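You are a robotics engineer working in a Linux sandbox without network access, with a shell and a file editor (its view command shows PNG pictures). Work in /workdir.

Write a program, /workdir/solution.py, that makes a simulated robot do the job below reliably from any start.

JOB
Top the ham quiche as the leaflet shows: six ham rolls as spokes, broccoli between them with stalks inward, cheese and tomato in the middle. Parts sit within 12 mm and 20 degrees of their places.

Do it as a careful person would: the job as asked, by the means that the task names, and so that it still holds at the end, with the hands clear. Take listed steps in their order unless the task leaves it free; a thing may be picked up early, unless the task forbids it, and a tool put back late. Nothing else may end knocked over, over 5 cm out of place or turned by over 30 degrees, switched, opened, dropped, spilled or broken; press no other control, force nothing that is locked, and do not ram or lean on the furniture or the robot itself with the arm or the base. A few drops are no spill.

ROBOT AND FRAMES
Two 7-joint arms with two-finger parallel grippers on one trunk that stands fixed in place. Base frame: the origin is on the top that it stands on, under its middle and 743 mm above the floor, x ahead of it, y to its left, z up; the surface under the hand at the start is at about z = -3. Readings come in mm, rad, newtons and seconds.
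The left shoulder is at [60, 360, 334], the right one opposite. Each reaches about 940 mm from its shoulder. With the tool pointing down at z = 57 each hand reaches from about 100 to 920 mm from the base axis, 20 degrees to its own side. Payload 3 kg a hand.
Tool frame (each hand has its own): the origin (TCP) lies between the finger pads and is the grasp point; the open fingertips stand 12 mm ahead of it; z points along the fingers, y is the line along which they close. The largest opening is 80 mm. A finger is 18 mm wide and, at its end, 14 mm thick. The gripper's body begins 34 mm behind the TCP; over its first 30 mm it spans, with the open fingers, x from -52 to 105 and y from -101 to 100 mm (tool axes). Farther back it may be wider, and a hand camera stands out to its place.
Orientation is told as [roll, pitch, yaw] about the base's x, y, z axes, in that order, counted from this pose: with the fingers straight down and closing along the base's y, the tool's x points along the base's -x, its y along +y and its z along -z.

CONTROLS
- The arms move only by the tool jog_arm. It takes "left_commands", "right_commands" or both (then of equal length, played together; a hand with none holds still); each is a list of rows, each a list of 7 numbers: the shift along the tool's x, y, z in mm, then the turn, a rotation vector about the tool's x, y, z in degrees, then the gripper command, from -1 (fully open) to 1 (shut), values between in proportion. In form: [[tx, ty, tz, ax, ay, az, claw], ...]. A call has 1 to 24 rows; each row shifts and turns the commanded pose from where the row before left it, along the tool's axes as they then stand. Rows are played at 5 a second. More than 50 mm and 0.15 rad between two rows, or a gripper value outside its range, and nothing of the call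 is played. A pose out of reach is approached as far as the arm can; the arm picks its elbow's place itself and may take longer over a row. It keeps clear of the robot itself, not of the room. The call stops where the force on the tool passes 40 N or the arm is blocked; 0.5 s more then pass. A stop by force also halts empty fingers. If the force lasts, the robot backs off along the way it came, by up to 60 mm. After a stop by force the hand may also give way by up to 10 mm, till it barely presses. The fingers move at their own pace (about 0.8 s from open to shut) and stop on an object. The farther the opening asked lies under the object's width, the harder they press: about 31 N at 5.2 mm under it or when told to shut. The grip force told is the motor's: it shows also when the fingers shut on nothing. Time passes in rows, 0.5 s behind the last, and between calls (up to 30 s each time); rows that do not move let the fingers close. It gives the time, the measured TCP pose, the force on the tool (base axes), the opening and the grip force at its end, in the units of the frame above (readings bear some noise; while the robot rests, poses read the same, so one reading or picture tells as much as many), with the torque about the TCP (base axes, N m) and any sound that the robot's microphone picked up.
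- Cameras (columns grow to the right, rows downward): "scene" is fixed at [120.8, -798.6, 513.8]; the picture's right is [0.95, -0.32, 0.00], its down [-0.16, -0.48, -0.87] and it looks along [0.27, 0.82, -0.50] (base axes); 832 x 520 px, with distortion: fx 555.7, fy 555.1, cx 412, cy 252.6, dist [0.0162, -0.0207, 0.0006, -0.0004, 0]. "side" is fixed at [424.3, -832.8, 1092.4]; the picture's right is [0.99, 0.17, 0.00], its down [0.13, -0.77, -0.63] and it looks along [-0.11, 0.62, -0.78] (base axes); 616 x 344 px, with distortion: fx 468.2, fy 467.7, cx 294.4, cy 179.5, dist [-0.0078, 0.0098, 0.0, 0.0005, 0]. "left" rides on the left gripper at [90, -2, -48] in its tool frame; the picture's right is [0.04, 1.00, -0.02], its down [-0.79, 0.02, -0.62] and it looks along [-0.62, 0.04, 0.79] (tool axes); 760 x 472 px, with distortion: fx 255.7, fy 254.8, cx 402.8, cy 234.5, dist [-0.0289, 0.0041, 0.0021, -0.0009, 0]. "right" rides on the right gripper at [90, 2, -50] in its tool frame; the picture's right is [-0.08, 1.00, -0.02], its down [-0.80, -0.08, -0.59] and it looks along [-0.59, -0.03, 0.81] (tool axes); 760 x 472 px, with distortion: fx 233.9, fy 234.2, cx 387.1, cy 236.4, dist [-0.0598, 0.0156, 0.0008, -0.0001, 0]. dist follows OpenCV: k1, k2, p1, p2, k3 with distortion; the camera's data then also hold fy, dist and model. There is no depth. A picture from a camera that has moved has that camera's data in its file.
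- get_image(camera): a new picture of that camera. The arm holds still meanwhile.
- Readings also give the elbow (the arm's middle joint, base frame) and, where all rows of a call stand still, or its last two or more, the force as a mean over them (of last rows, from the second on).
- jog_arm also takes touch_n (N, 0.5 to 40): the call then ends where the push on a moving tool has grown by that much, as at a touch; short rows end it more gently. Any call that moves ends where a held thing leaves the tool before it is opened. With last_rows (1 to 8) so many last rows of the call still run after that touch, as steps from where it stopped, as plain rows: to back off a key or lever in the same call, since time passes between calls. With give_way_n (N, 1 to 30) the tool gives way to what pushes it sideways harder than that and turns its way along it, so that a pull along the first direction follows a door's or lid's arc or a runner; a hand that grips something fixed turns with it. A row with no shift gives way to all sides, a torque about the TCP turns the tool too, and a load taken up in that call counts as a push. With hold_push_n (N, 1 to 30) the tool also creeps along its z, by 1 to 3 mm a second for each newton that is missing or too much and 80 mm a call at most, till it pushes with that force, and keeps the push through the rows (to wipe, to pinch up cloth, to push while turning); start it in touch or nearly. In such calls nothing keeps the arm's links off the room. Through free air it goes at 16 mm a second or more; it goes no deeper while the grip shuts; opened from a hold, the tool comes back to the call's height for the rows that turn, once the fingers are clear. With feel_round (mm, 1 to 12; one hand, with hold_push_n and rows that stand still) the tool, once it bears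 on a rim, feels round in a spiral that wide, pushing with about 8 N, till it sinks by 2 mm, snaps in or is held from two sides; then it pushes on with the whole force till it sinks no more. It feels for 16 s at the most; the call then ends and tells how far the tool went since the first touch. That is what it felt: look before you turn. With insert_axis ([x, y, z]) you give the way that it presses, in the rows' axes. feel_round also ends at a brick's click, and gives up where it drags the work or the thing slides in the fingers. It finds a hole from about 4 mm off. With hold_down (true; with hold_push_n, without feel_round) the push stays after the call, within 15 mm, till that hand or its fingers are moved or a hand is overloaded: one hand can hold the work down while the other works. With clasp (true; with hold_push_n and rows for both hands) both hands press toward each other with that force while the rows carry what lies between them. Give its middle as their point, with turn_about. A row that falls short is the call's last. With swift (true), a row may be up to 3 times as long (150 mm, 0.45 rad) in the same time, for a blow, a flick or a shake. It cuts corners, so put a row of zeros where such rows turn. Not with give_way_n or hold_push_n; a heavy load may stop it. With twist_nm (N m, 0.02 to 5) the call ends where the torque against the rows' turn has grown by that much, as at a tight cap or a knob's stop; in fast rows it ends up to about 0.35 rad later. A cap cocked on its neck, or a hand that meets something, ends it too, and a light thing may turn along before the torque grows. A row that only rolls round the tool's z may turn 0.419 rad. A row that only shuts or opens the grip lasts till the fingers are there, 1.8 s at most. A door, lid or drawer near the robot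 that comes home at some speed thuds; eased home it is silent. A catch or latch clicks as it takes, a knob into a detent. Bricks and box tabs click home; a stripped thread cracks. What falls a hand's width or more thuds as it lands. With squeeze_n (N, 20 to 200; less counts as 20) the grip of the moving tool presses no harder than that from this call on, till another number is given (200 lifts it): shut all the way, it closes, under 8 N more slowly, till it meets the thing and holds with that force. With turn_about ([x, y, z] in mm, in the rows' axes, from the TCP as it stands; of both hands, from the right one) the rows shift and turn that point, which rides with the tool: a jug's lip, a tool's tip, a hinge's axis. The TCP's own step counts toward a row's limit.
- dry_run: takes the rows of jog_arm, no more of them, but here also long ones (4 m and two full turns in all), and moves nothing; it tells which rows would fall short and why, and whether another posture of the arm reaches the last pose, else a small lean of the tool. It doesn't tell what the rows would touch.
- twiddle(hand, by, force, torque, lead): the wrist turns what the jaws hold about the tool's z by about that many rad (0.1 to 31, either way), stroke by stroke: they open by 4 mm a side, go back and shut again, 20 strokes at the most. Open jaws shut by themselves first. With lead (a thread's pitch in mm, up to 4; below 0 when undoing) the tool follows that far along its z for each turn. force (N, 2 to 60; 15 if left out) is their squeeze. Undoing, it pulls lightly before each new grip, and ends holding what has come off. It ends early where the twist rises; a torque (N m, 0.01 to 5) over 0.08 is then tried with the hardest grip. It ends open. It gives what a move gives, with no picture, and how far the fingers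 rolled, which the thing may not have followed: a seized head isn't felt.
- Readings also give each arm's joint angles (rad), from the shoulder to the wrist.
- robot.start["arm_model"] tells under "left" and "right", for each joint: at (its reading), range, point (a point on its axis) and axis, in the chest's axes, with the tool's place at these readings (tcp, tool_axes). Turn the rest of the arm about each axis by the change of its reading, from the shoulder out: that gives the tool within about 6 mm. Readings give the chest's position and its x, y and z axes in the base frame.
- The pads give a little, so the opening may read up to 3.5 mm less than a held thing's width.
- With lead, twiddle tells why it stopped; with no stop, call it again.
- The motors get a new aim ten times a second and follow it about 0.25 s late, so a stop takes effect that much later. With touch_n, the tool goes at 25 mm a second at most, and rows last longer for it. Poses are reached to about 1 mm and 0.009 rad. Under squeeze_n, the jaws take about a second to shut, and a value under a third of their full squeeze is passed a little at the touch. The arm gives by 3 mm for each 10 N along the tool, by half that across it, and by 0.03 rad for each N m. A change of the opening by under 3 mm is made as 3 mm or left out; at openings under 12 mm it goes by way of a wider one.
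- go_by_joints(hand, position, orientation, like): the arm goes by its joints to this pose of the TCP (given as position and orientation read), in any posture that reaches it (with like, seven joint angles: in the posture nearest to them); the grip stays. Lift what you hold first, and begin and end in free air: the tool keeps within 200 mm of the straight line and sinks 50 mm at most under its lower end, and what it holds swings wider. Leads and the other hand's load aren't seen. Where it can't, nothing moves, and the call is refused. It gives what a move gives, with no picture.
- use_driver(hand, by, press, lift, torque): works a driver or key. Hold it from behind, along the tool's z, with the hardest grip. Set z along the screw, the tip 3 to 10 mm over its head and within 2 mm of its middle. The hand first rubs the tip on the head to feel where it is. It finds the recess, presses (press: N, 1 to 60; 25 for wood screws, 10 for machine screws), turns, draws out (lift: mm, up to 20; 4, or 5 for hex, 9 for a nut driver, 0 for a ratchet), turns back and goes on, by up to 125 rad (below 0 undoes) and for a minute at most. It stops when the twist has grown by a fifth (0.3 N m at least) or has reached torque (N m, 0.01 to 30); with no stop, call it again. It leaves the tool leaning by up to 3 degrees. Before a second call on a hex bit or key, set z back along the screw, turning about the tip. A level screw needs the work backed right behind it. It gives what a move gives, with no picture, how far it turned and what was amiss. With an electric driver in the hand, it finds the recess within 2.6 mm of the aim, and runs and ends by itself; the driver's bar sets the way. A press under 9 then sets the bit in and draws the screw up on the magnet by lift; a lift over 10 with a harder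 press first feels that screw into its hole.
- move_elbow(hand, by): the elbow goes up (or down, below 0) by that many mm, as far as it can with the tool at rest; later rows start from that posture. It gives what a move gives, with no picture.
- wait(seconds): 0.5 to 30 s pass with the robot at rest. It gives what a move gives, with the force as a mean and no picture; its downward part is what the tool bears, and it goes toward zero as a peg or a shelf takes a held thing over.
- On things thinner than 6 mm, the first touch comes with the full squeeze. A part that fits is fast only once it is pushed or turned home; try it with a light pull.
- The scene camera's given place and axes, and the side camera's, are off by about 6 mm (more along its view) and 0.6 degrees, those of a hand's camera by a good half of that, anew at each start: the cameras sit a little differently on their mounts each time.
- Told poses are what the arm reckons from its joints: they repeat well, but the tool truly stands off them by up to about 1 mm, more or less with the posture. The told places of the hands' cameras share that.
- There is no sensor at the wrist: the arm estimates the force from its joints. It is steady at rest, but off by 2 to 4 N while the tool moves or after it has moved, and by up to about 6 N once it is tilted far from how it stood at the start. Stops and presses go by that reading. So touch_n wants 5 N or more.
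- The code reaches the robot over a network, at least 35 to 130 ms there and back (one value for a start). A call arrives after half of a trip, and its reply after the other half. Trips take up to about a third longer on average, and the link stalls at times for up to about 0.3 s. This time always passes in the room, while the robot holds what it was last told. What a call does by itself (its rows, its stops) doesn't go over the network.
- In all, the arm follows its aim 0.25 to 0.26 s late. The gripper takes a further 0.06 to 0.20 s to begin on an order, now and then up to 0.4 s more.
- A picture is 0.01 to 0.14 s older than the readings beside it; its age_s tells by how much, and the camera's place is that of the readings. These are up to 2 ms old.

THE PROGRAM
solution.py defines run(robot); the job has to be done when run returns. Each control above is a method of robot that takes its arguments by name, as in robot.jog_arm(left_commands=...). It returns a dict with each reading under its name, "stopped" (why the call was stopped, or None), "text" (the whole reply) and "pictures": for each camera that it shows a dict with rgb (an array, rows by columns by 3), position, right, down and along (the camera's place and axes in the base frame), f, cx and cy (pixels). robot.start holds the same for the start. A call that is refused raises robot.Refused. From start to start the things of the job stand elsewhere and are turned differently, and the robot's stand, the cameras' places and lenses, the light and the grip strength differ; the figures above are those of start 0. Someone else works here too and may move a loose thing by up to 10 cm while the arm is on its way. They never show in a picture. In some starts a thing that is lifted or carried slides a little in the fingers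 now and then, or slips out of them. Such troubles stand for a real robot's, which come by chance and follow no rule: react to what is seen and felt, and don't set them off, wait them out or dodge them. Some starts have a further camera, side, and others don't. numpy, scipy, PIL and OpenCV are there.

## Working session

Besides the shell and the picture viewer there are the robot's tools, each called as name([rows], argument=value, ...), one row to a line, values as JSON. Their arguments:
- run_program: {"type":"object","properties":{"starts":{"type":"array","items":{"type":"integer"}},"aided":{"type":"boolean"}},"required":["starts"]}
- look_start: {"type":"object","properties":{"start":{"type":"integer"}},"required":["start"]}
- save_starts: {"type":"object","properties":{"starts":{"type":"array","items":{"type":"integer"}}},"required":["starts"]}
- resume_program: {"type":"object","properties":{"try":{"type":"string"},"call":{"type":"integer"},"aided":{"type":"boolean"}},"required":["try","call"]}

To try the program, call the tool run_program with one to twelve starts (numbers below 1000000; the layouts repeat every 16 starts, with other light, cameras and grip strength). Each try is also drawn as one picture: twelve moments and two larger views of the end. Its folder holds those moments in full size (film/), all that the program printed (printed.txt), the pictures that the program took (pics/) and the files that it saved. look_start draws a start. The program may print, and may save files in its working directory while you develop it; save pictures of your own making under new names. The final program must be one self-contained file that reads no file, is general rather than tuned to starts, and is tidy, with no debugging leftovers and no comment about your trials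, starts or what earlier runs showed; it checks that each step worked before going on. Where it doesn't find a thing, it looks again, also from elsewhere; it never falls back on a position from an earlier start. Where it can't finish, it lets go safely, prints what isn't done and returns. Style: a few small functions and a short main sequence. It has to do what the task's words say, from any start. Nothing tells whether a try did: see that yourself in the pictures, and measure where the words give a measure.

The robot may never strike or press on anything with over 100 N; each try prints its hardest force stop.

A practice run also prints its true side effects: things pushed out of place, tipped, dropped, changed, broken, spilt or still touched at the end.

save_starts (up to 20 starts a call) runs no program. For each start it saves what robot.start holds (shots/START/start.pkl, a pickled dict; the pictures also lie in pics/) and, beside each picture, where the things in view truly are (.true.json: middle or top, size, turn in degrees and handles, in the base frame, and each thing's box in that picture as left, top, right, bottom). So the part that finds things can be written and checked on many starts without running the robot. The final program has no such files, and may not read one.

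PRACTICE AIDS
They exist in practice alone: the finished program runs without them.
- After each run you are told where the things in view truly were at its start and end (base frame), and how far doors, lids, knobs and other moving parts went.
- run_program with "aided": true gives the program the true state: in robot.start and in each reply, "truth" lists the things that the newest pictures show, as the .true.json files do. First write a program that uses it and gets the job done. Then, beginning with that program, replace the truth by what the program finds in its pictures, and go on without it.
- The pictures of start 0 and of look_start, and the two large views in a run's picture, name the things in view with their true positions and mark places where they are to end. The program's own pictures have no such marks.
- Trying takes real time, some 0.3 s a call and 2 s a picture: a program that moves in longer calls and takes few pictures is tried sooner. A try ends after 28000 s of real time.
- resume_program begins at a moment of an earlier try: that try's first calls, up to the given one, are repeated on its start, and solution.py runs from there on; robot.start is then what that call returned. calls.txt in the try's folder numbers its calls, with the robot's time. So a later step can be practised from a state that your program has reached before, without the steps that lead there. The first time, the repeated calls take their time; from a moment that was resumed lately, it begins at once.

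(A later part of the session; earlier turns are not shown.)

run_program(starts=[0,1,2,3,4,5,6,7], aided=true)

```text
start 0: the program ran to its end; ended at 83 s after 87 calls; force stops 0; side effects: none; picture: runs/014_start0/film.png
truly, at the start (base frame, mm): ham quiche middle [319.0, 38.0, 21.0], turned -94.0 degrees; broccoli floret middle [218.0, 446.0, 6.0], turned -37.0 degrees; broccoli floret middle [256.0, 342.0, 10.0], turned 97.0 degrees; broccoli floret middle [291.0, 257.0, 10.0], turned -69.0 degrees; broccoli floret middle [348.0, 337.0, 10.0], turned 173.0 degrees; broccoli floret middle [340.0, 272.0, 10.0], turned 31.0 degrees; ham roll middle [281.0, -192.0, 15.0], turned -155.0 degrees; ham roll middle [286.0, -252.0, 15.0], turned -172.0 degrees; ham roll middle [290.0, -299.0, 15.0], turned 171.0 degrees; ham roll middle [356.0, -150.0, 15.0], turned -159.0 degrees; ham roll middle [367.0, -205.0, 15.0], turned 83.0 degrees; ham roll middle [359.0, -263.0, 15.0], turned 172.0 degrees; goat cheese round middle [371.0, -354.0, 14.0], turned -142.0 degrees; cherry tomato half middle [193.0, -373.0, 6.0], turned -118.0 degrees; quiche leaflet middle [583.0, 21.0, 130.0], turned -88.0 degrees; window handle middle [795.0, -437.0, 484.0], turned to 0.0 degrees (shut 0.0, open 90.0)
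truly, at the end (base frame, mm): ham quiche middle [319.0, 38.0, 21.0], turned -94.0 degrees; broccoli floret middle [218.0, 446.0, 6.0], turned -37.0 degrees; broccoli floret middle [256.0, 342.0, 10.0], turned 97.0 degrees; broccoli floret middle [291.0, 257.0, 10.0], turned -69.0 degrees; broccoli floret middle [348.0, 337.0, 10.0], turned 173.0 degrees; broccoli floret middle [340.0, 272.0, 10.0], turned 31.0 degrees; ham roll middle [281.0, -192.0, 15.0], turned -155.0 degrees; ham roll middle [286.0, -252.0, 15.0], turned -172.0 degrees; ham roll middle [290.0, -299.0, 15.0], turned 171.0 degrees; ham roll middle [356.0, -150.0, 15.0], turned -159.0 degrees; ham roll middle [367.0, -205.0, 15.0], turned 83.0 degrees; ham roll middle [359.0, -263.0, 15.0], turned 172.0 degrees; goat cheese round middle [371.0, -354.0, 14.0], turned -142.0 degrees; cherry tomato half middle [193.0, -373.0, 6.0], turned -118.0 degrees; small juice bottle middle [349.0, 701.0, 49.0], turned 93.0 degrees; small salt pot middle [189.0, 688.0, 23.0], turned 93.0 degrees
truly, parts that move: window handle turns from 0 (shut) to 90 (open) degrees: 0 at the start, 0 to 0 on the way, 0 at the end

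start 1: the program ran to its end; ended at 79 s after 86 calls; force stops 0; side effects: none; picture: runs/014_start1/film.png
truly, at the start (base frame, mm): ham quiche middle [367.0, 87.0, 16.0], turned -104.0 degrees; broccoli floret middle [408.0, 410.0, 5.0], turned 77.0 degrees; broccoli floret middle [342.0, 388.0, 5.0], turned -164.0 degrees; broccoli floret middle [358.0, 323.0, 5.0], turned -69.0 degrees; broccoli floret middle [464.0, 376.0, 5.0], turned 136.0 degrees; broccoli floret middle [423.0, 344.0, 5.0], turned -89.0 degrees; broccoli floret middle [432.0, 278.0, 5.0], turned 46.0 degrees; ham roll middle [218.0, -96.0, 10.0], turned 103.0 degrees; ham roll middle [210.0, -156.0, 10.0], turned -3.0 degrees; ham roll middle [203.0, -224.0, 10.0], turned 121.0 degrees; ham roll middle [320.0, -131.0, 10.0], turned -63.0 degrees; ham roll middle [290.0, -165.0, 10.0], turned 121.0 degrees; ham roll middle [274.0, -245.0, 10.0], turned -133.0 degrees; goat cheese round middle [247.0, -302.0, 9.0], turned 82.0 degrees; cherry tomato half middle [166.0, -210.0, 11.0], turned 115.0 degrees; floret plate middle [410.0, 354.0, 5.0], turned -104.0 degrees
truly, at the end (base frame, mm): ham quiche middle [367.0, 87.0, 16.0], turned -104.0 degrees; broccoli floret middle [408.0, 410.0, 5.0], turned 77.0 degrees; broccoli floret middle [342.0, 388.0, 5.0], turned -164.0 degrees; broccoli floret middle [358.0, 323.0, 5.0], turned -69.0 degrees; broccoli floret middle [464.0, 376.0, 5.0], turned 136.0 degrees; broccoli floret middle [423.0, 344.0, 5.0], turned -89.0 degrees; broccoli floret middle [432.0, 278.0, 5.0], turned 46.0 degrees; ham roll middle [218.0, -96.0, 10.0], turned 103.0 degrees; ham roll middle [210.0, -156.0, 10.0], turned -3.0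 degrees; ham roll middle [203.0, -224.0, 10.0], turned 121.0 degrees; ham roll middle [320.0, -131.0, 10.0], turned -63.0 degrees; ham roll middle [290.0, -165.0, 10.0], turned 121.0 degrees; ham roll middle [274.0, -245.0, 10.0], turned -133.0 degrees; goat cheese round middle [247.0, -302.0, 9.0], turned 82.0 degrees; cherry tomato half middle [166.0, -210.0, 11.0], turned 115.0 degrees; small salt pot middle [397.0, 781.0, 19.0], turned 77.0 degrees
truly, parts that move: window handle turns from 0 (shut) to 90 (open) degrees: 0 at the start, 0 to 0 on the way, 0 at the end

start 2: the program ran to its end; ended at 81 s after 86 calls; force stops 0; side effects: none; picture: runs/014_start2/film.png
truly, at the start (base frame, mm): ham quiche middle [342.0, -118.0, 22.0], turned -76.0 degrees; broccoli floret middle [279.0, 236.0, 11.0], turned 85.0 degrees; broccoli floret middle [222.0, 211.0, 11.0], turned -103.0 degrees; broccoli floret middle [272.0, 134.0, 11.0], turned -121.0 degrees; broccoli floret middle [329.0, 257.0, 11.0], turned -149.0 degrees; broccoli floret middle [341.0, 192.0, 11.0], turned 16.0 degrees; broccoli floret middle [316.0, 132.0, 11.0], turned 17.0 degrees; ham roll middle [307.0, -287.0, 17.0], turned -177.0 degrees; ham roll middle [282.0, -353.0, 17.0], turned -165.0 degrees; ham roll middle [309.0, -398.0, 17.0], turned 177.0 degrees; ham roll middle [391.0, -296.0, 17.0], turned 175.0 degrees; ham roll middle [375.0, -346.0, 17.0], turned -94.0 degrees; ham roll middle [376.0, -396.0, 17.0], turned -169.0 degrees; goat cheese round middle [274.0, -488.0, 15.0], turned 160.0 degrees; cherry tomato half middle [210.0, -316.0, 7.0], turned -105.0 degrees; quiche leaflet middle [607.0, -89.0, 131.0], turned -90.0 degrees
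truly, at the end (base frame, mm): ham quiche middle [342.0, -118.0, 22.0], turned -76.0 degrees; broccoli floret middle [279.0, 236.0, 11.0], turned 85.0 degrees; broccoli floret middle [222.0, 211.0, 11.0], turned -103.0 degrees; broccoli floret middle [272.0, 134.0, 11.0], turned -121.0 degrees; broccoli floret middle [329.0, 257.0, 11.0], turned -149.0 degrees; broccoli floret middle [341.0, 192.0, 11.0], turned 16.0 degrees; broccoli floret middle [316.0, 132.0, 11.0], turned 17.0 degrees; ham roll middle [307.0, -287.0, 17.0], turned -177.0 degrees; ham roll middle [282.0, -353.0, 17.0], turned -165.0 degrees; ham roll middle [309.0, -398.0, 17.0], turned 177.0 degrees; ham roll middle [391.0, -296.0, 17.0], turned 175.0 degrees; ham roll middle [375.0, -346.0, 17.0], turned -94.0 degrees; ham roll middle [376.0, -396.0, 17.0], turned -169.0 degrees; goat cheese round middle [274.0, -488.0, 15.0], turned 160.0 degrees; cherry tomato half middle [210.0, -316.0, 7.0], turned -105.0 degrees; boiled egg middle [292.0, 661.0, 30.0], turned 94.0 degrees

start 3: the program ran to its end; ended at 84 s after 86 calls; force stops 0; side effects: none; picture: runs/014_start3/film.png
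truly, at the start (base frame, mm): ham quiche middle [361.0, -116.0, 14.0], turned -79.0 degrees; broccoli floret middle [190.0, 167.0, 3.0], turned -73.0 degrees; broccoli floret middle [233.0, 123.0, 3.0], turned 95.0 degrees; broccoli floret middle [247.0, 73.0, 3.0], turned 3.0 degrees; broccoli floret middle [249.0, 195.0, 3.0], turned -176.0 degrees; broccoli floret middle [278.0, 159.0, 3.0], turned -42.0 degrees; broccoli floret middle [329.0, 114.0, 3.0], turned -15.0 degrees; ham roll middle [319.0, -362.0, 8.0], turned -159.0 degrees; ham roll middle [343.0, -398.0, 8.0], turned 34.0 degrees; ham roll middle [341.0, -454.0, 8.0], turned 24.0 degrees; ham roll middle [429.0, -308.0, 8.0], turned -13.0 degrees; ham roll middle [438.0, -367.0, 8.0], turned 21.0 degrees; ham roll middle [451.0, -427.0, 8.0], turned -71.0 degrees; goat cheese round middle [498.0, -428.0, 7.0], turned -56.0 degrees; cherry tomato half middle [232.0, -375.0, -2.0], turned -164.0 degrees; quiche leaflet middle [604.0, -74.0, 123.0], turned -76.0 degrees
truly, at the end (base frame, mm): ham quiche middle [361.0, -116.0, 14.0], turned -79.0 degrees; broccoli floret middle [190.0, 167.0, 3.0], turned -73.0 degrees; broccoli floret middle [233.0, 123.0, 3.0], turned 95.0 degrees; broccoli floret middle [247.0, 73.0, 3.0], turned 3.0 degrees; broccoli floret middle [249.0, 195.0, 3.0], turned -176.0 degrees; broccoli floret middle [278.0, 159.0, 3.0], turned -42.0 degrees; broccoli floret middle [329.0, 114.0, 3.0], turned -15.0 degrees; ham roll middle [319.0, -362.0, 8.0], turned -159.0 degrees; ham roll middle [343.0, -398.0, 8.0], turned 34.0 degrees; ham roll middle [341.0, -454.0, 8.0], turned 24.0 degrees; ham roll middle [429.0, -308.0, 8.0], turned -13.0 degrees; ham roll middle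 [438.0, -367.0, 8.0], turned 21.0 degrees; ham roll middle [451.0, -427.0, 8.0], turned -71.0 degrees; goat cheese round middle [498.0, -428.0, 7.0], turned -56.0 degrees; cherry tomato half middle [232.0, -375.0, -2.0], turned -164.0 degrees; small juice bottle middle [244.0, 547.0, 42.0], turned 104.0 degrees

start 4: the program ran to its end; ended at 85 s after 88 calls; force stops 0; side effects: none; picture: runs/014_start4/film.png
truly, at the start (base frame, mm): ham quiche middle [321.0, -19.0, 18.0], turned -103.0 degrees; broccoli floret middle [287.0, 344.0, 7.0], turned 105.0 degrees; broccoli floret middle [190.0, 360.0, 3.0], turned -58.0 degrees; broccoli floret middle [277.0, 241.0, 7.0], turned 138.0 degrees; broccoli floret middle [381.0, 483.0, 3.0], turned -64.0 degrees; broccoli floret middle [352.0, 305.0, 7.0], turned -28.0 degrees; broccoli floret middle [330.0, 246.0, 7.0], turned 135.0 degrees; ham roll middle [291.0, -187.0, 13.0], turned 157.0 degrees; ham roll middle [298.0, -242.0, 13.0], turned 3.0 degrees; ham roll middle [284.0, -297.0, 13.0], turned -162.0 degrees; ham roll middle [369.0, -183.0, 13.0], turned -53.0 degrees; ham roll middle [388.0, -231.0, 13.0], turned 16.0 degrees; ham roll middle [380.0, -297.0, 13.0], turned -123.0 degrees; goat cheese round middle [311.0, -432.0, 6.0], turned -46.0 degrees; cherry tomato half middle [231.0, -306.0, 8.0], turned 146.0 degrees; quiche leaflet middle [599.0, 88.0, 127.0], turned -87.0 degrees
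truly, at the end (base frame, mm): ham quiche middle [321.0, -19.0, 18.0], turned -103.0 degrees; broccoli floret middle [287.0, 344.0, 7.0], turned 105.0 degrees; broccoli floret middle [190.0, 360.0, 3.0], turned -58.0 degrees; broccoli floret middle [277.0, 241.0, 7.0], turned 138.0 degrees; broccoli floret middle [381.0, 483.0, 3.0], turned -64.0 degrees; broccoli floret middle [352.0, 305.0, 7.0], turned -28.0 degrees; broccoli floret middle [330.0, 246.0, 7.0], turned 135.0 degrees; ham roll middle [291.0, -187.0, 13.0], turned 157.0 degrees; ham roll middle [298.0, -242.0, 13.0], turned 3.0 degrees; ham roll middle [284.0, -297.0, 13.0], turned -162.0 degrees; ham roll middle [369.0, -183.0, 13.0], turned -53.0 degrees; ham roll middle [388.0, -231.0, 13.0], turned 16.0 degrees; ham roll middle [380.0, -297.0, 13.0], turned -123.0 degrees; goat cheese round middle [311.0, -432.0, 6.0], turned -46.0 degrees; cherry tomato half middle [231.0, -306.0, 8.0], turned 146.0 degrees; small juice bottle middle [332.0, 690.0, 46.0], turned 96.0 degrees

start 5: the program ran to its end; ended at 76 s after 89 calls; force stops 0; side effects: none; picture: runs/014_start5/film.png
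truly, at the start (base frame, mm): ham quiche middle [272.0, 147.0, 19.0], turned -123.0 degrees; broccoli floret middle [313.0, 499.0, 8.0], turned -68.0 degrees; broccoli floret middle [265.0, 434.0, 8.0], turned 45.0 degrees; broccoli floret middle [270.0, 385.0, 8.0], turned 16.0 degrees; broccoli floret middle [388.0, 480.0, 8.0], turned 106.0 degrees; broccoli floret middle [376.0, 400.0, 8.0], turned 88.0 degrees; broccoli floret middle [336.0, 363.0, 8.0], turned -172.0 degrees; ham roll middle [127.0, -57.0, 13.0], turned -25.0 degrees; ham roll middle [120.0, -104.0, 13.0], turned -15.0 degrees; ham roll middle [90.0, -153.0, 13.0], turned -10.0 degrees; ham roll middle [211.0, -51.0, 13.0], turned 157.0 degrees; ham roll middle [209.0, -106.0, 13.0], turned 10.0 degrees; ham roll middle [184.0, -168.0, 13.0], turned 50.0 degrees; goat cheese round middle [10.0, -243.0, 8.0], turned -159.0 degrees; cherry tomato half middle [58.0, -72.0, 10.0], turned -63.0 degrees; quiche leaflet middle [498.0, 68.0, 128.0], turned -104.0 degrees
truly, at the end (base frame, mm): ham quiche middle [272.0, 147.0, 19.0], turned -123.0 degrees; broccoli floret middle [313.0, 499.0, 8.0], turned -68.0 degrees; broccoli floret middle [265.0, 434.0, 8.0], turned 45.0 degrees; broccoli floret middle [270.0, 385.0, 8.0], turned 16.0 degrees; broccoli floret middle [388.0, 480.0, 8.0], turned 106.0 degrees; broccoli floret middle [376.0, 400.0, 8.0], turned 88.0 degrees; broccoli floret middle [336.0, 363.0, 8.0], turned -172.0 degrees; ham roll middle [127.0, -57.0, 13.0], turned -25.0 degrees; ham roll middle [120.0, -104.0, 13.0], turned -15.0 degrees; ham roll middle [90.0, -153.0, 13.0], turned -10.0 degrees; ham roll middle [211.0, -51.0, 13.0], turned 157.0 degrees; ham roll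 middle [209.0, -106.0, 13.0], turned 10.0 degrees; ham roll middle [184.0, -168.0, 13.0], turned 50.0 degrees; goat cheese round middle [10.0, -243.0, 8.0], turned -159.0 degrees; cherry tomato half middle [58.0, -72.0, 10.0], turned -63.0 degrees; ham board middle [147.0, -143.0, 0.0], turned -104.0 degrees
truly, parts that move: window handle turns from 0 (shut) to 90 (open) degrees: 0 at the start, 0 to 0 on the way, 0 at the end

start 6: the program ran to its end; ended at 89 s after 88 calls; force stops 0; side effects: none; picture: runs/014_start6/film.png
truly, at the start (base frame, mm): ham quiche middle [335.0, 27.0, 16.0], turned -102.0 degrees; broccoli floret middle [202.0, 446.0, 1.0], turned 123.0 degrees; broccoli floret middle [314.0, 353.0, 5.0], turned -79.0 degrees; broccoli floret middle [313.0, 258.0, 5.0], turned 178.0 degrees; broccoli floret middle [393.0, 339.0, 5.0], turned 86.0 degrees; broccoli floret middle [393.0, 289.0, 5.0], turned 49.0 degrees; broccoli floret middle [367.0, 246.0, 5.0], turned -80.0 degrees; ham roll middle [213.0, -170.0, 10.0], turned -142.0 degrees; ham roll middle [210.0, -222.0, 10.0], turned 168.0 degrees; ham roll middle [196.0, -260.0, 10.0], turned -2.0 degrees; ham roll middle [299.0, -174.0, 10.0], turned -68.0 degrees; ham roll middle [296.0, -226.0, 10.0], turned -178.0 degrees; ham roll middle [294.0, -287.0, 10.0], turned 67.0 degrees; goat cheese round middle [321.0, -332.0, 9.0], turned -66.0 degrees; cherry tomato half middle [205.0, -358.0, 10.0], turned 158.0 degrees; floret plate middle [345.0, 317.0, 5.0], turned -103.0 degrees
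truly, at the end (base frame, mm): ham quiche middle [335.0, 27.0, 16.0], turned -102.0 degrees; broccoli floret middle [202.0, 446.0, 1.0], turned 123.0 degrees; broccoli floret middle [314.0, 353.0, 5.0], turned -79.0 degrees; broccoli floret middle [313.0, 258.0, 5.0], turned 178.0 degrees; broccoli floret middle [393.0, 339.0, 5.0], turned 86.0 degrees; broccoli floret middle [393.0, 289.0, 5.0], turned 49.0 degrees; broccoli floret middle [367.0, 246.0, 5.0], turned -80.0 degrees; ham roll middle [213.0, -170.0, 10.0], turned -142.0 degrees; ham roll middle [210.0, -222.0, 10.0], turned 168.0 degrees; ham roll middle [196.0, -260.0, 10.0], turned -2.0 degrees; ham roll middle [299.0, -174.0, 10.0], turned -68.0 degrees; ham roll middle [296.0, -226.0, 10.0], turned -178.0 degrees; ham roll middle [294.0, -287.0, 10.0], turned 67.0 degrees; goat cheese round middle [321.0, -332.0, 9.0], turned -66.0 degrees; cherry tomato half middle [205.0, -358.0, 10.0], turned 158.0 degrees; small salt pot middle [254.0, 714.0, 18.0], turned 86.0 degrees

start 7: the program ran to its end; ended at 88 s after 98 calls; force stops 0; side effects: none; picture: runs/014_start7/film.png
truly, at the start (base frame, mm): ham quiche middle [247.0, -143.0, 18.0], turned -67.0 degrees; broccoli floret middle [129.0, 158.0, 7.0], turned -152.0 degrees; broccoli floret middle [187.0, 85.0, 7.0], turned 83.0 degrees; broccoli floret middle [223.0, 206.0, 7.0], turned 159.0 degrees; broccoli floret middle [207.0, 171.0, 7.0], turned -176.0 degrees; broccoli floret middle [242.0, 126.0, 7.0], turned -64.0 degrees; ham roll middle [261.0, -323.0, 12.0], turned -128.0 degrees; ham roll middle [284.0, -373.0, 12.0], turned -116.0 degrees; ham roll middle [284.0, -437.0, 12.0], turned -171.0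 degrees; ham roll middle [356.0, -309.0, 12.0], turned -1.0 degrees; ham roll middle [340.0, -360.0, 12.0], turned 123.0 degrees; ham roll middle [353.0, -418.0, 12.0], turned 179.0 degrees; goat cheese round middle [263.0, -537.0, 11.0], turned 137.0 degrees; cherry tomato half middle [210.0, -456.0, 2.0], turned 116.0 degrees; quiche leaflet middle [529.0, -161.0, 127.0], turned -86.0 degrees; ham board middle [318.0, -411.0, -1.0], turned -81.0 degrees
truly, at the end (base frame, mm): ham quiche middle [247.0, -143.0, 18.0], turned -67.0 degrees; broccoli floret middle [64.0, 212.0, 3.0], turned -93.0 degrees; broccoli floret middle [129.0, 158.0, 7.0], turned -152.0 degrees; broccoli floret middle [187.0, 85.0, 7.0], turned 83.0 degrees; broccoli floret middle [223.0, 206.0, 7.0], turned 159.0 degrees; broccoli floret middle [207.0, 171.0, 7.0], turned -176.0 degrees; broccoli floret middle [242.0, 126.0, 7.0], turned -64.0 degrees; ham roll middle [261.0, -323.0, 12.0], turned -128.0 degrees; ham roll middle [284.0, -373.0, 12.0], turned -116.0 degrees; ham roll middle [284.0, -437.0, 12.0], turned -171.0 degrees; ham roll middle [356.0, -309.0, 12.0], turned -1.0 degrees; ham roll middle [340.0, -360.0, 12.0], turned 123.0 degrees; ham roll middle [353.0, -418.0, 12.0], turned 179.0 degrees; goat cheese round middle [263.0, -537.0, 11.0], turned 137.0 degrees; cherry tomato half middle [210.0, -456.0, 2.0], turned 116.0 degrees; brunch leaflet middle [318.0, 757.0, 127.0], turned -76.0 degrees
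truly, parts that move: window handle turns from 0 (shut) to 90 (open) degrees: 0 at the start, 0 to 0 on the way, 0 at the end
```

```bash
cd /workdir; for D in $(ls -d runs/* | tail -8); do echo $D; grep -v "^close.* 0 37$" $D/log.txt | cut -c1-250; done
```

```text
runs/014_start0
no calib right 135 45 right hand would fall short: row 1 (row 1: the arm would meet the other arm; short by 9.0 mm and 0.052 rad; no clear posture reaches the last pose from here; it does with the tool turned by [0.14, -0.14, 0.192] rad about the bas
runs/014_start1
no calib right 135 45 right hand would fall short: row 1 (row 1: the arm would meet the other arm; short by 6.0 mm and 0.035 rad; no clear posture reaches the last pose from here; it does with the tool turned by [-0.14, 0.14, -0.192] rad about the ba
no calib right 60 60 right hand would fall short: row 2 (row 2: the arm is stretched; short by 25.0 mm and 0.314 rad; no clear posture reaches the last pose from here)
runs/014_start2
no calib left 135 45 left hand would fall short: row 1 (row 1: the arm would meet the other arm; short by 26.0 mm and 0.157 rad; no clear posture reaches the last pose from here; it does with the tool turned by [-0.192, 0.192, 0.0] rad about the base
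no calib left 60 60 left hand would fall short: row 2 (row 2: the arm is stretched; short by 30.0 mm and 0.384 rad; no clear posture reaches the last pose from here)
runs/014_start3
no calib left 135 45 left hand would fall short: row 1 (row 1: the arm would meet the other arm; short by 16.0 mm and 0.087 rad; no clear posture reaches the last pose from here; it does with the tool turned by [-0.192, 0.192, 0.0] rad about the base
no calib left 60 60 left hand would fall short: row 2 (row 2: the arm is stretched; short by 33.0 mm and 0.401 rad; no clear posture reaches the last pose from here)
runs/014_start4
runs/014_start5
no calib right 135 45 right hand would fall short: row 1 (row 1: the arm would meet the other arm; short by 57.0 mm and 0.332 rad; no clear posture reaches the last pose from here)
no calib right 60 60 right hand would fall short: row 2 (row 2: the arm is stretched; short by 30.0 mm and 0.384 rad; no clear posture reaches the last pose from here)
close goat cheese round [10.0, -243.0, 8.0] -30 37
no close cherry tomato half [58.0, -72.0, 10.0]
off right [ 230. -650.  400.  -60.    0.] [-134.5  425.2 -237.3]
no calib left 45 0 left hand would fall short: row 2 (row 2: joint 2, 4 at its end (1 is at the shoulder); short by 21.0 mm and 0.332 rad; no clear posture reaches the last pose from here; it does with the tool turned by [0.0, 0.262, 0.0] rad about t
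no calib left 135 45 left hand would fall short: row 1 (row 1: the arm would meet the other arm; short by 6.0 mm and 0.035 rad; no clear posture reaches the last pose from here; it does with the tool turned by [-0.122, -0.14, -0.192] rad about the ba
runs/014_start6
runs/014_start7
no calib right 45 0 right hand would fall short: row 2 (row 2: joint 2, 4 at its end (1 is at the shoulder); short by 36.0 mm and 0.593 rad; no clear posture reaches the last pose from here; it does with the tool turned by [-0.262, 0.0, 0.0] rad abou
no calib right 135 45 right hand would fall short: row 1 (row 1: the arm would meet the robot's body; short by 10.0 mm and 0.052 rad; another posture of the arm reaches the last pose)
STOP stopped in row 3 (left hand): the arm was blocked (hand on something outside); the commanded pose is now the measured one
off left [412.38825977 300.         306.70350792   0.          37.        ] [-13.88825977  -0.4         11.59649208]
STOP stopped in row 2 (left hand): the arm was blocked; the commanded pose is now the measured one
off left [412.38825977  60.         306.70350792   0.          37.        ] [-14.28825977 238.9         11.49649208]
off left [320.31470716 170.         279.55940724   0.          50.        ] [-11.71470716 236.5          4.74059276]
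off left [ 289.97864502 -143.          186.70283763    0.           37.        ] [ -6.77864502 236.2          5.39716237]
off left [ 200.33095244 -189.66904756  179.           45.            0.        ] [ -5.63095244 236.36904756   0.4       ]
off left [200.33095244 -96.33095244 179.         -45.           0.        ] [ -3.93095244 235.43095244   0.5       ]
off left [ 273.43677903 -116.56322097  188.04521245 -135.           10.        ] [ -7.03677903 236.86322097   4.75478755]
off left [ 200.5        -189.5         179.09902577 -135.           45.        ] [ -6.8        236.5          0.90097423]
off left [ 299.3490196  -233.67116168  156.65767665  -60.           60.        ] [ -6.2490196  235.87116168   6.64232335]
off left [ 277.39049134 -173.39049134  186.70283763  -45.           37.        ] [ -7.19049134 236.49049134   4.89716237]
no close broccoli floret [129.0, 158.0, 7.0]
off left [204.93862678  46.15651682 101.70305676 -65.21164851  37.        ] [ -1.73862678 236.44348318  -0.80305676]
off left [288.82491039 202.11955127  84.48273637  -3.3737428   55.        ] [ -0.82491039 236.38044873   2.71726363]
close broccoli floret [223.0, 206.0, 7.0] 40 55
off left [246.6350833  154.88569929 101.70305676 -22.12501635  37.        ] [ -1.9350833  236.51430071   1.19694324]
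close broccoli floret [207.0, 171.0, 7.0] 30 37
off left [268.26783867  92.22706457 101.70305676 -52.12501635  37.        ] [ -1.56783867 235.47293543   2.69694324]
no close broccoli floret [64.0, 212.0, 3.0]
off left [230. 650. 400.  60.   0.] [-18.8 239.1  -4.9]
```

```bash
cd /workdir && ls && cat lib1.py && cat solution.py | tail -80 && ls runs && nproc && free -g
```

```text
a.png
above.png
b.png
lib0.py
lib1.py
m0.png
m1.png
m2.png
m3.png
mont.py
pics
runs
shots
solution.py
start0
t1.py
t2.py
import numpy as np, cv2, pickle, time
from scipy.spatial.transform import Rotation
SIDE={'left':1,'right':-1}
def axes(pose):
    return Rotation.from_euler('yz',[pose[4],pose[3]],degrees=True).as_matrix()@np.diag([-1.,1,-1])
class Arm:
    def __init__(s,robot,name):
        s.robot,s.name,s.side=robot,name,SIDE[name]; s.r=robot.start; s.open=80.
        s.pose=np.array([*s.r[name+'_position'],0,0.])
    def rows(s,way,step,turn):
        rows=[];a=s.pose
        for goal in way:
            goal=np.array(goal,float); d=goal-a
            n=int(max(np.linalg.norm(d[:3])/step,np.linalg.norm(d[3:])/turn))+1
            for b in np.linspace(a,goal,n+1)[1:]:
                R=axes(a); rows.append(np.r_[R.T@(b-a)[:3],Rotation.from_matrix(R.T@axes(b)).as_rotvec(degrees=True),1-s.open/40].tolist()); a=b
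        return rows
    def ask(s,*way):
        return s.robot.dry_run(**{s.name+'_commands':s.rows(way,1000,60)})['text']
    def can(s,*way): return 'every row' in s.ask(*way)
    def go(s,*way,step=45,**kw):
        rows=s.rows(way,step,8)
        for i in range(0,len(rows),24):
            s.r=s.robot.jog_arm(**{s.name+'_commands':rows[i:i+24]},**kw)
            if s.r['stopped']: P('STOP',s.r['stopped'])
        s.pose=np.array(way[-1],float)
        e=np.array(s.r[s.name+'_position'])-s.pose[:3]
        if np.linalg.norm(e)>2.5: P('off',s.name,s.pose,e)
    def pic(s):
        s.ri=s.robot.get_image(camera=s.name); return s.ri['pictures'][s.name]
def eye(x,y,z,yaw,pitch):
    p=np.array([x,y,z,yaw,pitch],float); p[:3]-=axes(p)@[90,0,-49]; return p
def aim(x,y,d,yaw,pitch):
    p=np.array([x,y,20,yaw,pitch],float); return eye(*(p[:3]-d*(axes(p)@[-.6,0,.8])),yaw,pitch)
log=open('log.txt','w')
def P(*a): print(*a,file=log,flush=True)
import numpy as np, cv2, pickle, time
from scipy.spatial.transform import Rotation
SIDE={'left':1,'right':-1}
def axes(pose):
    return Rotation.from_euler('yz',[pose[4],pose[3]],degrees=True).as_matrix()@np.diag([-1.,1,-1])
class Arm:
    def __init__(s,robot,name):
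        s.robot,s.name,s.side=robot,name,SIDE[name]; s.r=robot.start; s.open=80.
        s.pose=np.array([*s.r[name+'_position'],0,0.])
    def rows(s,way,step,turn):
        rows=[];a=s.pose
        for goal in way:
            goal=np.array(goal,float); d=goal-a
            n=int(max(np.linalg.norm(d[:3])/step,np.linalg.norm(d[3:])/turn))+1
            for b in np.linspace(a,goal,n+1)[1:]:
                R=axes(a); rows.append(np.r_[R.T@(b-a)[:3],Rotation.from_matrix(R.T@axes(b)).as_rotvec(degrees=True),1-s.open/40].tolist()); a=b
        return rows
    def ask(s,*way):
        return s.robot.dry_run(**{s.name+'_commands':s.rows(way,1000,60)})['text']
    def can(s,*way): return 'every row' in s.ask(*way)
    def go(s,*way,step=45,**kw):
        rows=s.rows(way,step,8)
        for i in range(0,len(rows),24):
            s.r=s.robot.jog_arm(**{s.name+'_commands':rows[i:i+24]},**kw)
            if s.r['stopped']: P('STOP',s.r['stopped'])
        s.pose=np.array(way[-1],float)
        e=np.array(s.r[s.name+'_position'])-s.pose[:3]
        if np.linalg.norm(e)>2.5: P('off',s.name,s.pose,e)
    def pic(s):
        s.ri=s.robot.get_image(camera=s.name); return s.ri['pictures'][s.name]
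def eye(x,y,z,yaw,pitch):
    p=np.array([x,y,z,yaw,pitch],float); p[:3]-=axes(p)@[90,0,-49]; return p
def aim(x,y,d,yaw,pitch):
    p=np.array([x,y,20,yaw,pitch],float); return eye(*(p[:3]-d*(axes(p)@[-.6,0,.8])),yaw,pitch)
log=open('log.txt','w')
def P(*a): print(*a,file=log,flush=True)
def run(robot):
    arms=[Arm(robot,n) for n in ('right','left')]
    D=[]; T={}
    def note(tr):
        for t in tr:
            k=[k for k in T if k[0]==t['name'] and np.hypot(k[1]-t['centre'][0],k[2]-t['centre'][1])<5]
            T[k[0] if k else (t['name'],*t['centre'][:2])]=t
    note(robot.start['truth'])
    def snap(A,tag):
        p=A.pic(); note(A.ri['truth']); D.append(dict(arm=A.name,tag=tag,pic=p,truth=A.ri['truth'],pose=A.pose,tcp=A.r[A.name+'_position'],ori=A.r[A.name+'_orientation']))
    ready=lambda A:[350,A.side*300,360,0,20]
    park=lambda A:[230,A.side*650,400,A.side*60,0]
    for A in arms:
        A.go([*A.pose[:2],400,0,0])
    for A in arms:
        A.go([380,A.side*360,400,0,0],park(A))
    Q=[t for t in T.values() if t['name']=='ham quiche'][0]['centre']
    for A in arms:
        A.go(ready(A))
        for v in (eye(370,A.side*300,400,0,37),eye(370,A.side*60,400,0,37),eye(300,A.side*170,380,0,50)):
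            A.go(v); snap(A,'survey')
        for yaw,pitch in ((0,37),(-45,0),(45,0),(135,10),(135,45),(60,60)):
            v=aim(*Q[:2],260,-A.side*yaw,pitch)
            if A.can(v): A.go(v); snap(A,'calib')
            else: P('no calib',A.name,yaw,pitch,A.ask(v))
        A.go(aim(*Q[:2],260,-A.side*45,37))
        names=('broccoli floret',) if A.side>0 else ('ham roll','goat cheese round','cherry tomato half')
        for n in names:
          for t in [t for t in T.values() if t['name']==n][:2 if n=='ham roll' else 6]:
            c=t['centre']; az=np.degrees(np.arctan2(c[1]-A.side*360,c[0]-60))
            for dy,pitch in ((0,37),(30,37),(-30,37),(0,55),(-40,55),(40,55)):
                v=aim(*c[:2],175,az+dy,pitch)
                if A.can(v): A.go(v); snap(A,'close'); P('close',n,c,dy,pitch); break
            else: P('no close',n,c)
        A.go(ready(A),park(A))
    pickle.dump((D,list(T.values())),open('data.pkl','wb'))
002_start0
004_start0
005_start11
006_start11
006_start27
007_start11
008_start11
008_start43
009_start11
009_start43
009_start59
009_start75
010_start11
010_start43
010_start59
011_start11
012_start11
013_start11
014_start0
014_start1
014_start2
014_start3
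014_start4
014_start5
014_start6
014_start7
2
               total        used        free      shared  buff/cache   available
Mem:               3           0           3           0           0           3
Swap:              0           0           0
```

```bash
cd /workdir && cat mont.py t2.py && python3 t2.py 0 1
```

```text
import sys,cv2,numpy as np
# mont.py out cols scale rot files...
out,cols,sc,rot=sys.argv[1],int(sys.argv[2]),float(sys.argv[3]),int(sys.argv[4])
ims=[cv2.imread(f) for f in sys.argv[5:]]
h,w=ims[0].shape[:2]
ims=[cv2.resize(i[::-1,::-1] if rot else i,(int(w*sc),int(h*sc)),interpolation=cv2.INTER_AREA if sc<1 else cv2.INTER_CUBIC) for i in ims]
while len(ims)%cols: ims.append(ims[0]*0)
cv2.imwrite(out,np.vstack([np.hstack(ims[i:i+cols]) for i in range(0,len(ims),cols)]))
import json,pickle,glob,sys,numpy as np
for s in sys.argv[1:]:
    d=pickle.load(open(f'shots/{s}/start.pkl','rb'))
    T={}
    for f in glob.glob(f'shots/{s}/pics/*.true.json'):
        for t in json.load(open(f))['things']: T[(t['name'],tuple(t['centre']))]=t
    o=f"== {s} ({int(s)%16}) L{np.int_(d['left_position'])} R{np.int_(d['right_position'])} {'side' in d['pictures']}"
    last=None
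    for k in sorted(T):
        t=T[k]
        if t['name'] in('window handle','ham roll'): continue
        if t['name']!=last: o+=' | '+t['name'].split()[1][:5]
        last=t['name']; o+=' (%d,%d,%d;%d%s)'%(*t['centre'],t['yaw'],' T%d'%t['tilt'] if t['tilt'] else '')
    print(o, 'nham',sum(k[0]=='ham roll' for k in T),'nbro',sum(k[0]=='broccoli floret' for k in T))
== 0 (0) L[539 247 300] R[ 560 -242  339] True | flore (218,446,6;-37) (256,342,10;97) (291,257,10;-69) (340,272,10;31) (348,337,10;173) | tomat (193,-373,6;-118) | chees (371,-354,14;-142) | quich (319,38,21;-94) | leafl (583,21,130;-88) nham 6 nbro 5
== 1 (1) L[445 336 325] R[ 598 -134  342] True | flore (342,388,5;-164) (358,323,5;-69) (408,410,5;77) (423,344,5;-89) (432,278,5;46) (464,376,5;136) | tomat (166,-210,11;115) | plate (410,354,5;-104) | chees (247,-302,9;82) | quich (367,87,16;-104) nham 6 nbro 6
```

```bash
cd /workdir && python3 -c "
import pickle,cv2,numpy as np
D,T=pickle.load(open('runs/014_start0/data.pkl','rb'))
for t in T: print(t)
for d in D: print(d['arm'],d['tag'],np.round(d['pose']),{k:(v if k!='rgb' else v.shape) for k,v in d['pic'].items()} if d is D[0] else '')
ims=[d['pic']['rgb'][::-1,::-1,::-1] for d in D if d['tag']=='survey']
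cv2.imwrite('a.png',np.vstack([np.hstack([ims[i+3],ims[i]]) for i in range(3)]))
"
```

```text
{'name': 'ham quiche', 'centre': [319.0, 38.0, 21.0], 'size': [234.0, 234.0, 47.0], 'yaw': -94.0, 'tilt': 0, 'foot_top_z': [-3.0, 44.0]}
{'name': 'broccoli floret', 'centre': [218.0, 446.0, 6.0], 'size': [39.0, 28.0, 17.0], 'yaw': -37.0, 'tilt': 0, 'foot_top_z': [-3.0, 14.0]}
{'name': 'broccoli floret', 'centre': [256.0, 342.0, 10.0], 'size': [39.0, 28.0, 17.0], 'yaw': 97.0, 'tilt': 0, 'foot_top_z': [1.0, 18.0]}
{'name': 'broccoli floret', 'centre': [291.0, 257.0, 10.0], 'size': [39.0, 28.0, 17.0], 'yaw': -69.0, 'tilt': 0, 'foot_top_z': [1.0, 18.0]}
{'name': 'broccoli floret', 'centre': [348.0, 337.0, 10.0], 'size': [39.0, 28.0, 17.0], 'yaw': 173.0, 'tilt': 0, 'foot_top_z': [1.0, 18.0]}
{'name': 'broccoli floret', 'centre': [340.0, 272.0, 10.0], 'size': [39.0, 28.0, 17.0], 'yaw': 31.0, 'tilt': 0, 'foot_top_z': [1.0, 18.0]}
{'name': 'ham roll', 'centre': [281.0, -192.0, 15.0], 'size': [52.0, 19.0, 16.0], 'yaw': -155.0, 'tilt': 0, 'foot_top_z': [7.0, 23.0]}
{'name': 'ham roll', 'centre': [286.0, -252.0, 15.0], 'size': [52.0, 19.0, 16.0], 'yaw': -172.0, 'tilt': 0, 'foot_top_z': [7.0, 23.0]}
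{'name': 'ham roll', 'centre': [290.0, -299.0, 15.0], 'size': [52.0, 19.0, 16.0], 'yaw': 171.0, 'tilt': 0, 'foot_top_z': [7.0, 23.0]}
{'name': 'ham roll', 'centre': [356.0, -150.0, 15.0], 'size': [52.0, 19.0, 16.0], 'yaw': -159.0, 'tilt': 0, 'foot_top_z': [7.0, 23.0]}
{'name': 'ham roll', 'centre': [367.0, -205.0, 15.0], 'size': [52.0, 19.0, 16.0], 'yaw': 83.0, 'tilt': 0, 'foot_top_z': [7.0, 23.0]}
{'name': 'ham roll', 'centre': [359.0, -263.0, 15.0], 'size': [52.0, 19.0, 16.0], 'yaw': 172.0, 'tilt': 0, 'foot_top_z': [7.0, 23.0]}
{'name': 'goat cheese round', 'centre': [371.0, -354.0, 14.0], 'size': [42.0, 42.0, 13.0], 'yaw': -142.0, 'tilt': 0, 'foot_top_z': [7.0, 20.0]}
{'name': 'cherry tomato half', 'centre': [193.0, -373.0, 6.0], 'size': [30.0, 29.0, 17.0], 'yaw': -118.0, 'tilt': 0, 'foot_top_z': [-3.0, 14.0]}
{'name': 'quiche leaflet', 'centre': [583.0, 21.0, 130.0], 'size': [420.0, 193.0, 265.0], 'yaw': -88.0, 'tilt': 0, 'foot_top_z': [-3.0, 263.0]}
{'name': 'window handle', 'centre': [795.0, -437.0, 484.0], 'handles': [[787.0, -437.0, 445.0]], 'moves': 'turns', 'axis': [-1.0, -0.05, 0.0], 'pivot': [829.0, -435.0, 525.0], 'now': 0.0, 'shut_open': [0.0, 90.0]}
{'name': 'ham board', 'centre': [331.0, -270.0, 2.0], 'size': [260.0, 190.0, 10.0], 'yaw': -76.0, 'tilt': 0, 'foot_top_z': [-3.0, 7.0]}
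{'name': 'small juice bottle', 'centre': [349.0, 701.0, 49.0], 'size': [44.0, 44.0, 103.0], 'yaw': 93.0, 'tilt': 0, 'foot_top_z': [-3.0, 100.0]}
{'name': 'broccoli floret', 'centre': [311.0, 192.0, 6.0], 'size': [39.0, 28.0, 17.0], 'yaw': -21.0, 'tilt': 0, 'foot_top_z': [-3.0, 14.0]}
{'name': 'floret plate', 'centre': [316.0, 312.0, 10.0], 'size': [271.0, 271.0, 25.0], 'yaw': -87.0, 'tilt': 0, 'foot_top_z': [-3.0, 22.0]}
{'name': 'small jam pot', 'centre': [269.0, 694.0, 19.0], 'size': [37.0, 37.0, 43.0], 'yaw': 93.0, 'tilt': 0, 'foot_top_z': [-3.0, 40.0]}
right survey [ 412. -300.  307.    0.   37.] {'position': array([ 370.3, -297.5,  401. ]), 'right': array([ 0.0762,  0.9965, -0.0336]), 'down': array([ 0.997 , -0.0767, -0.0119]), 'along': array([-0.0144, -0.0326, -0.9994]), 'f': 233.9, 'cx': 387.1, 'cy': 236.4, 'fy': 234.2, 'dist': array([-0.0598,  0.0156,  0.0008, -0.0001,  0.    ]), 'model': 'radial', 'age_s': 0.05, 'rgb': (472, 760, 3)}
right survey [412. -60. 307.   0.  37.] 
right survey [ 320. -170.  280.    0.   50.] 
right calib [362.  38. 187.   0.  37.] 
right calib [272.  85. 179. -45.   0.] 
right calib [272.  -9. 179.  45.   0.] 
right calib [345.  12. 188. 135.  10.] 
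right calib [371. 129. 157.  60.  60.] 
right close [ 315. -166.  102.   37.   37.] 
right close [ 325. -234.  102.   26.   37.] 
right close [ 414. -353.  102.    1.   37.] 
right close [ 236. -377.  102.   -6.   37.] 
left survey [412. 300. 307.   0.  37.] 
left survey [412.  60. 307.   0.  37.] 
left survey [320. 170. 280.   0.  50.] 
left calib [362.  38. 187.   0.  37.] 
left calib [272.  -9. 179.  45.   0.] 
left calib [272.  85. 179. -45.   0.] 
left calib [ 345.   64.  188. -135.   10.] 
left calib [ 272.   -9.  179. -135.   45.] 
left calib [371. -53. 157. -60.  60.] 
left close [256. 466. 102.  29.  37.] 
left close [299. 338. 102.  -5.  37.] 
left close [330. 240. 102. -24.  37.] 
left close [391. 334. 102.  -5.  37.] 
left close [381. 259. 102. -17.  37.] 
left close [347. 168. 102. -34.  37.] 
```

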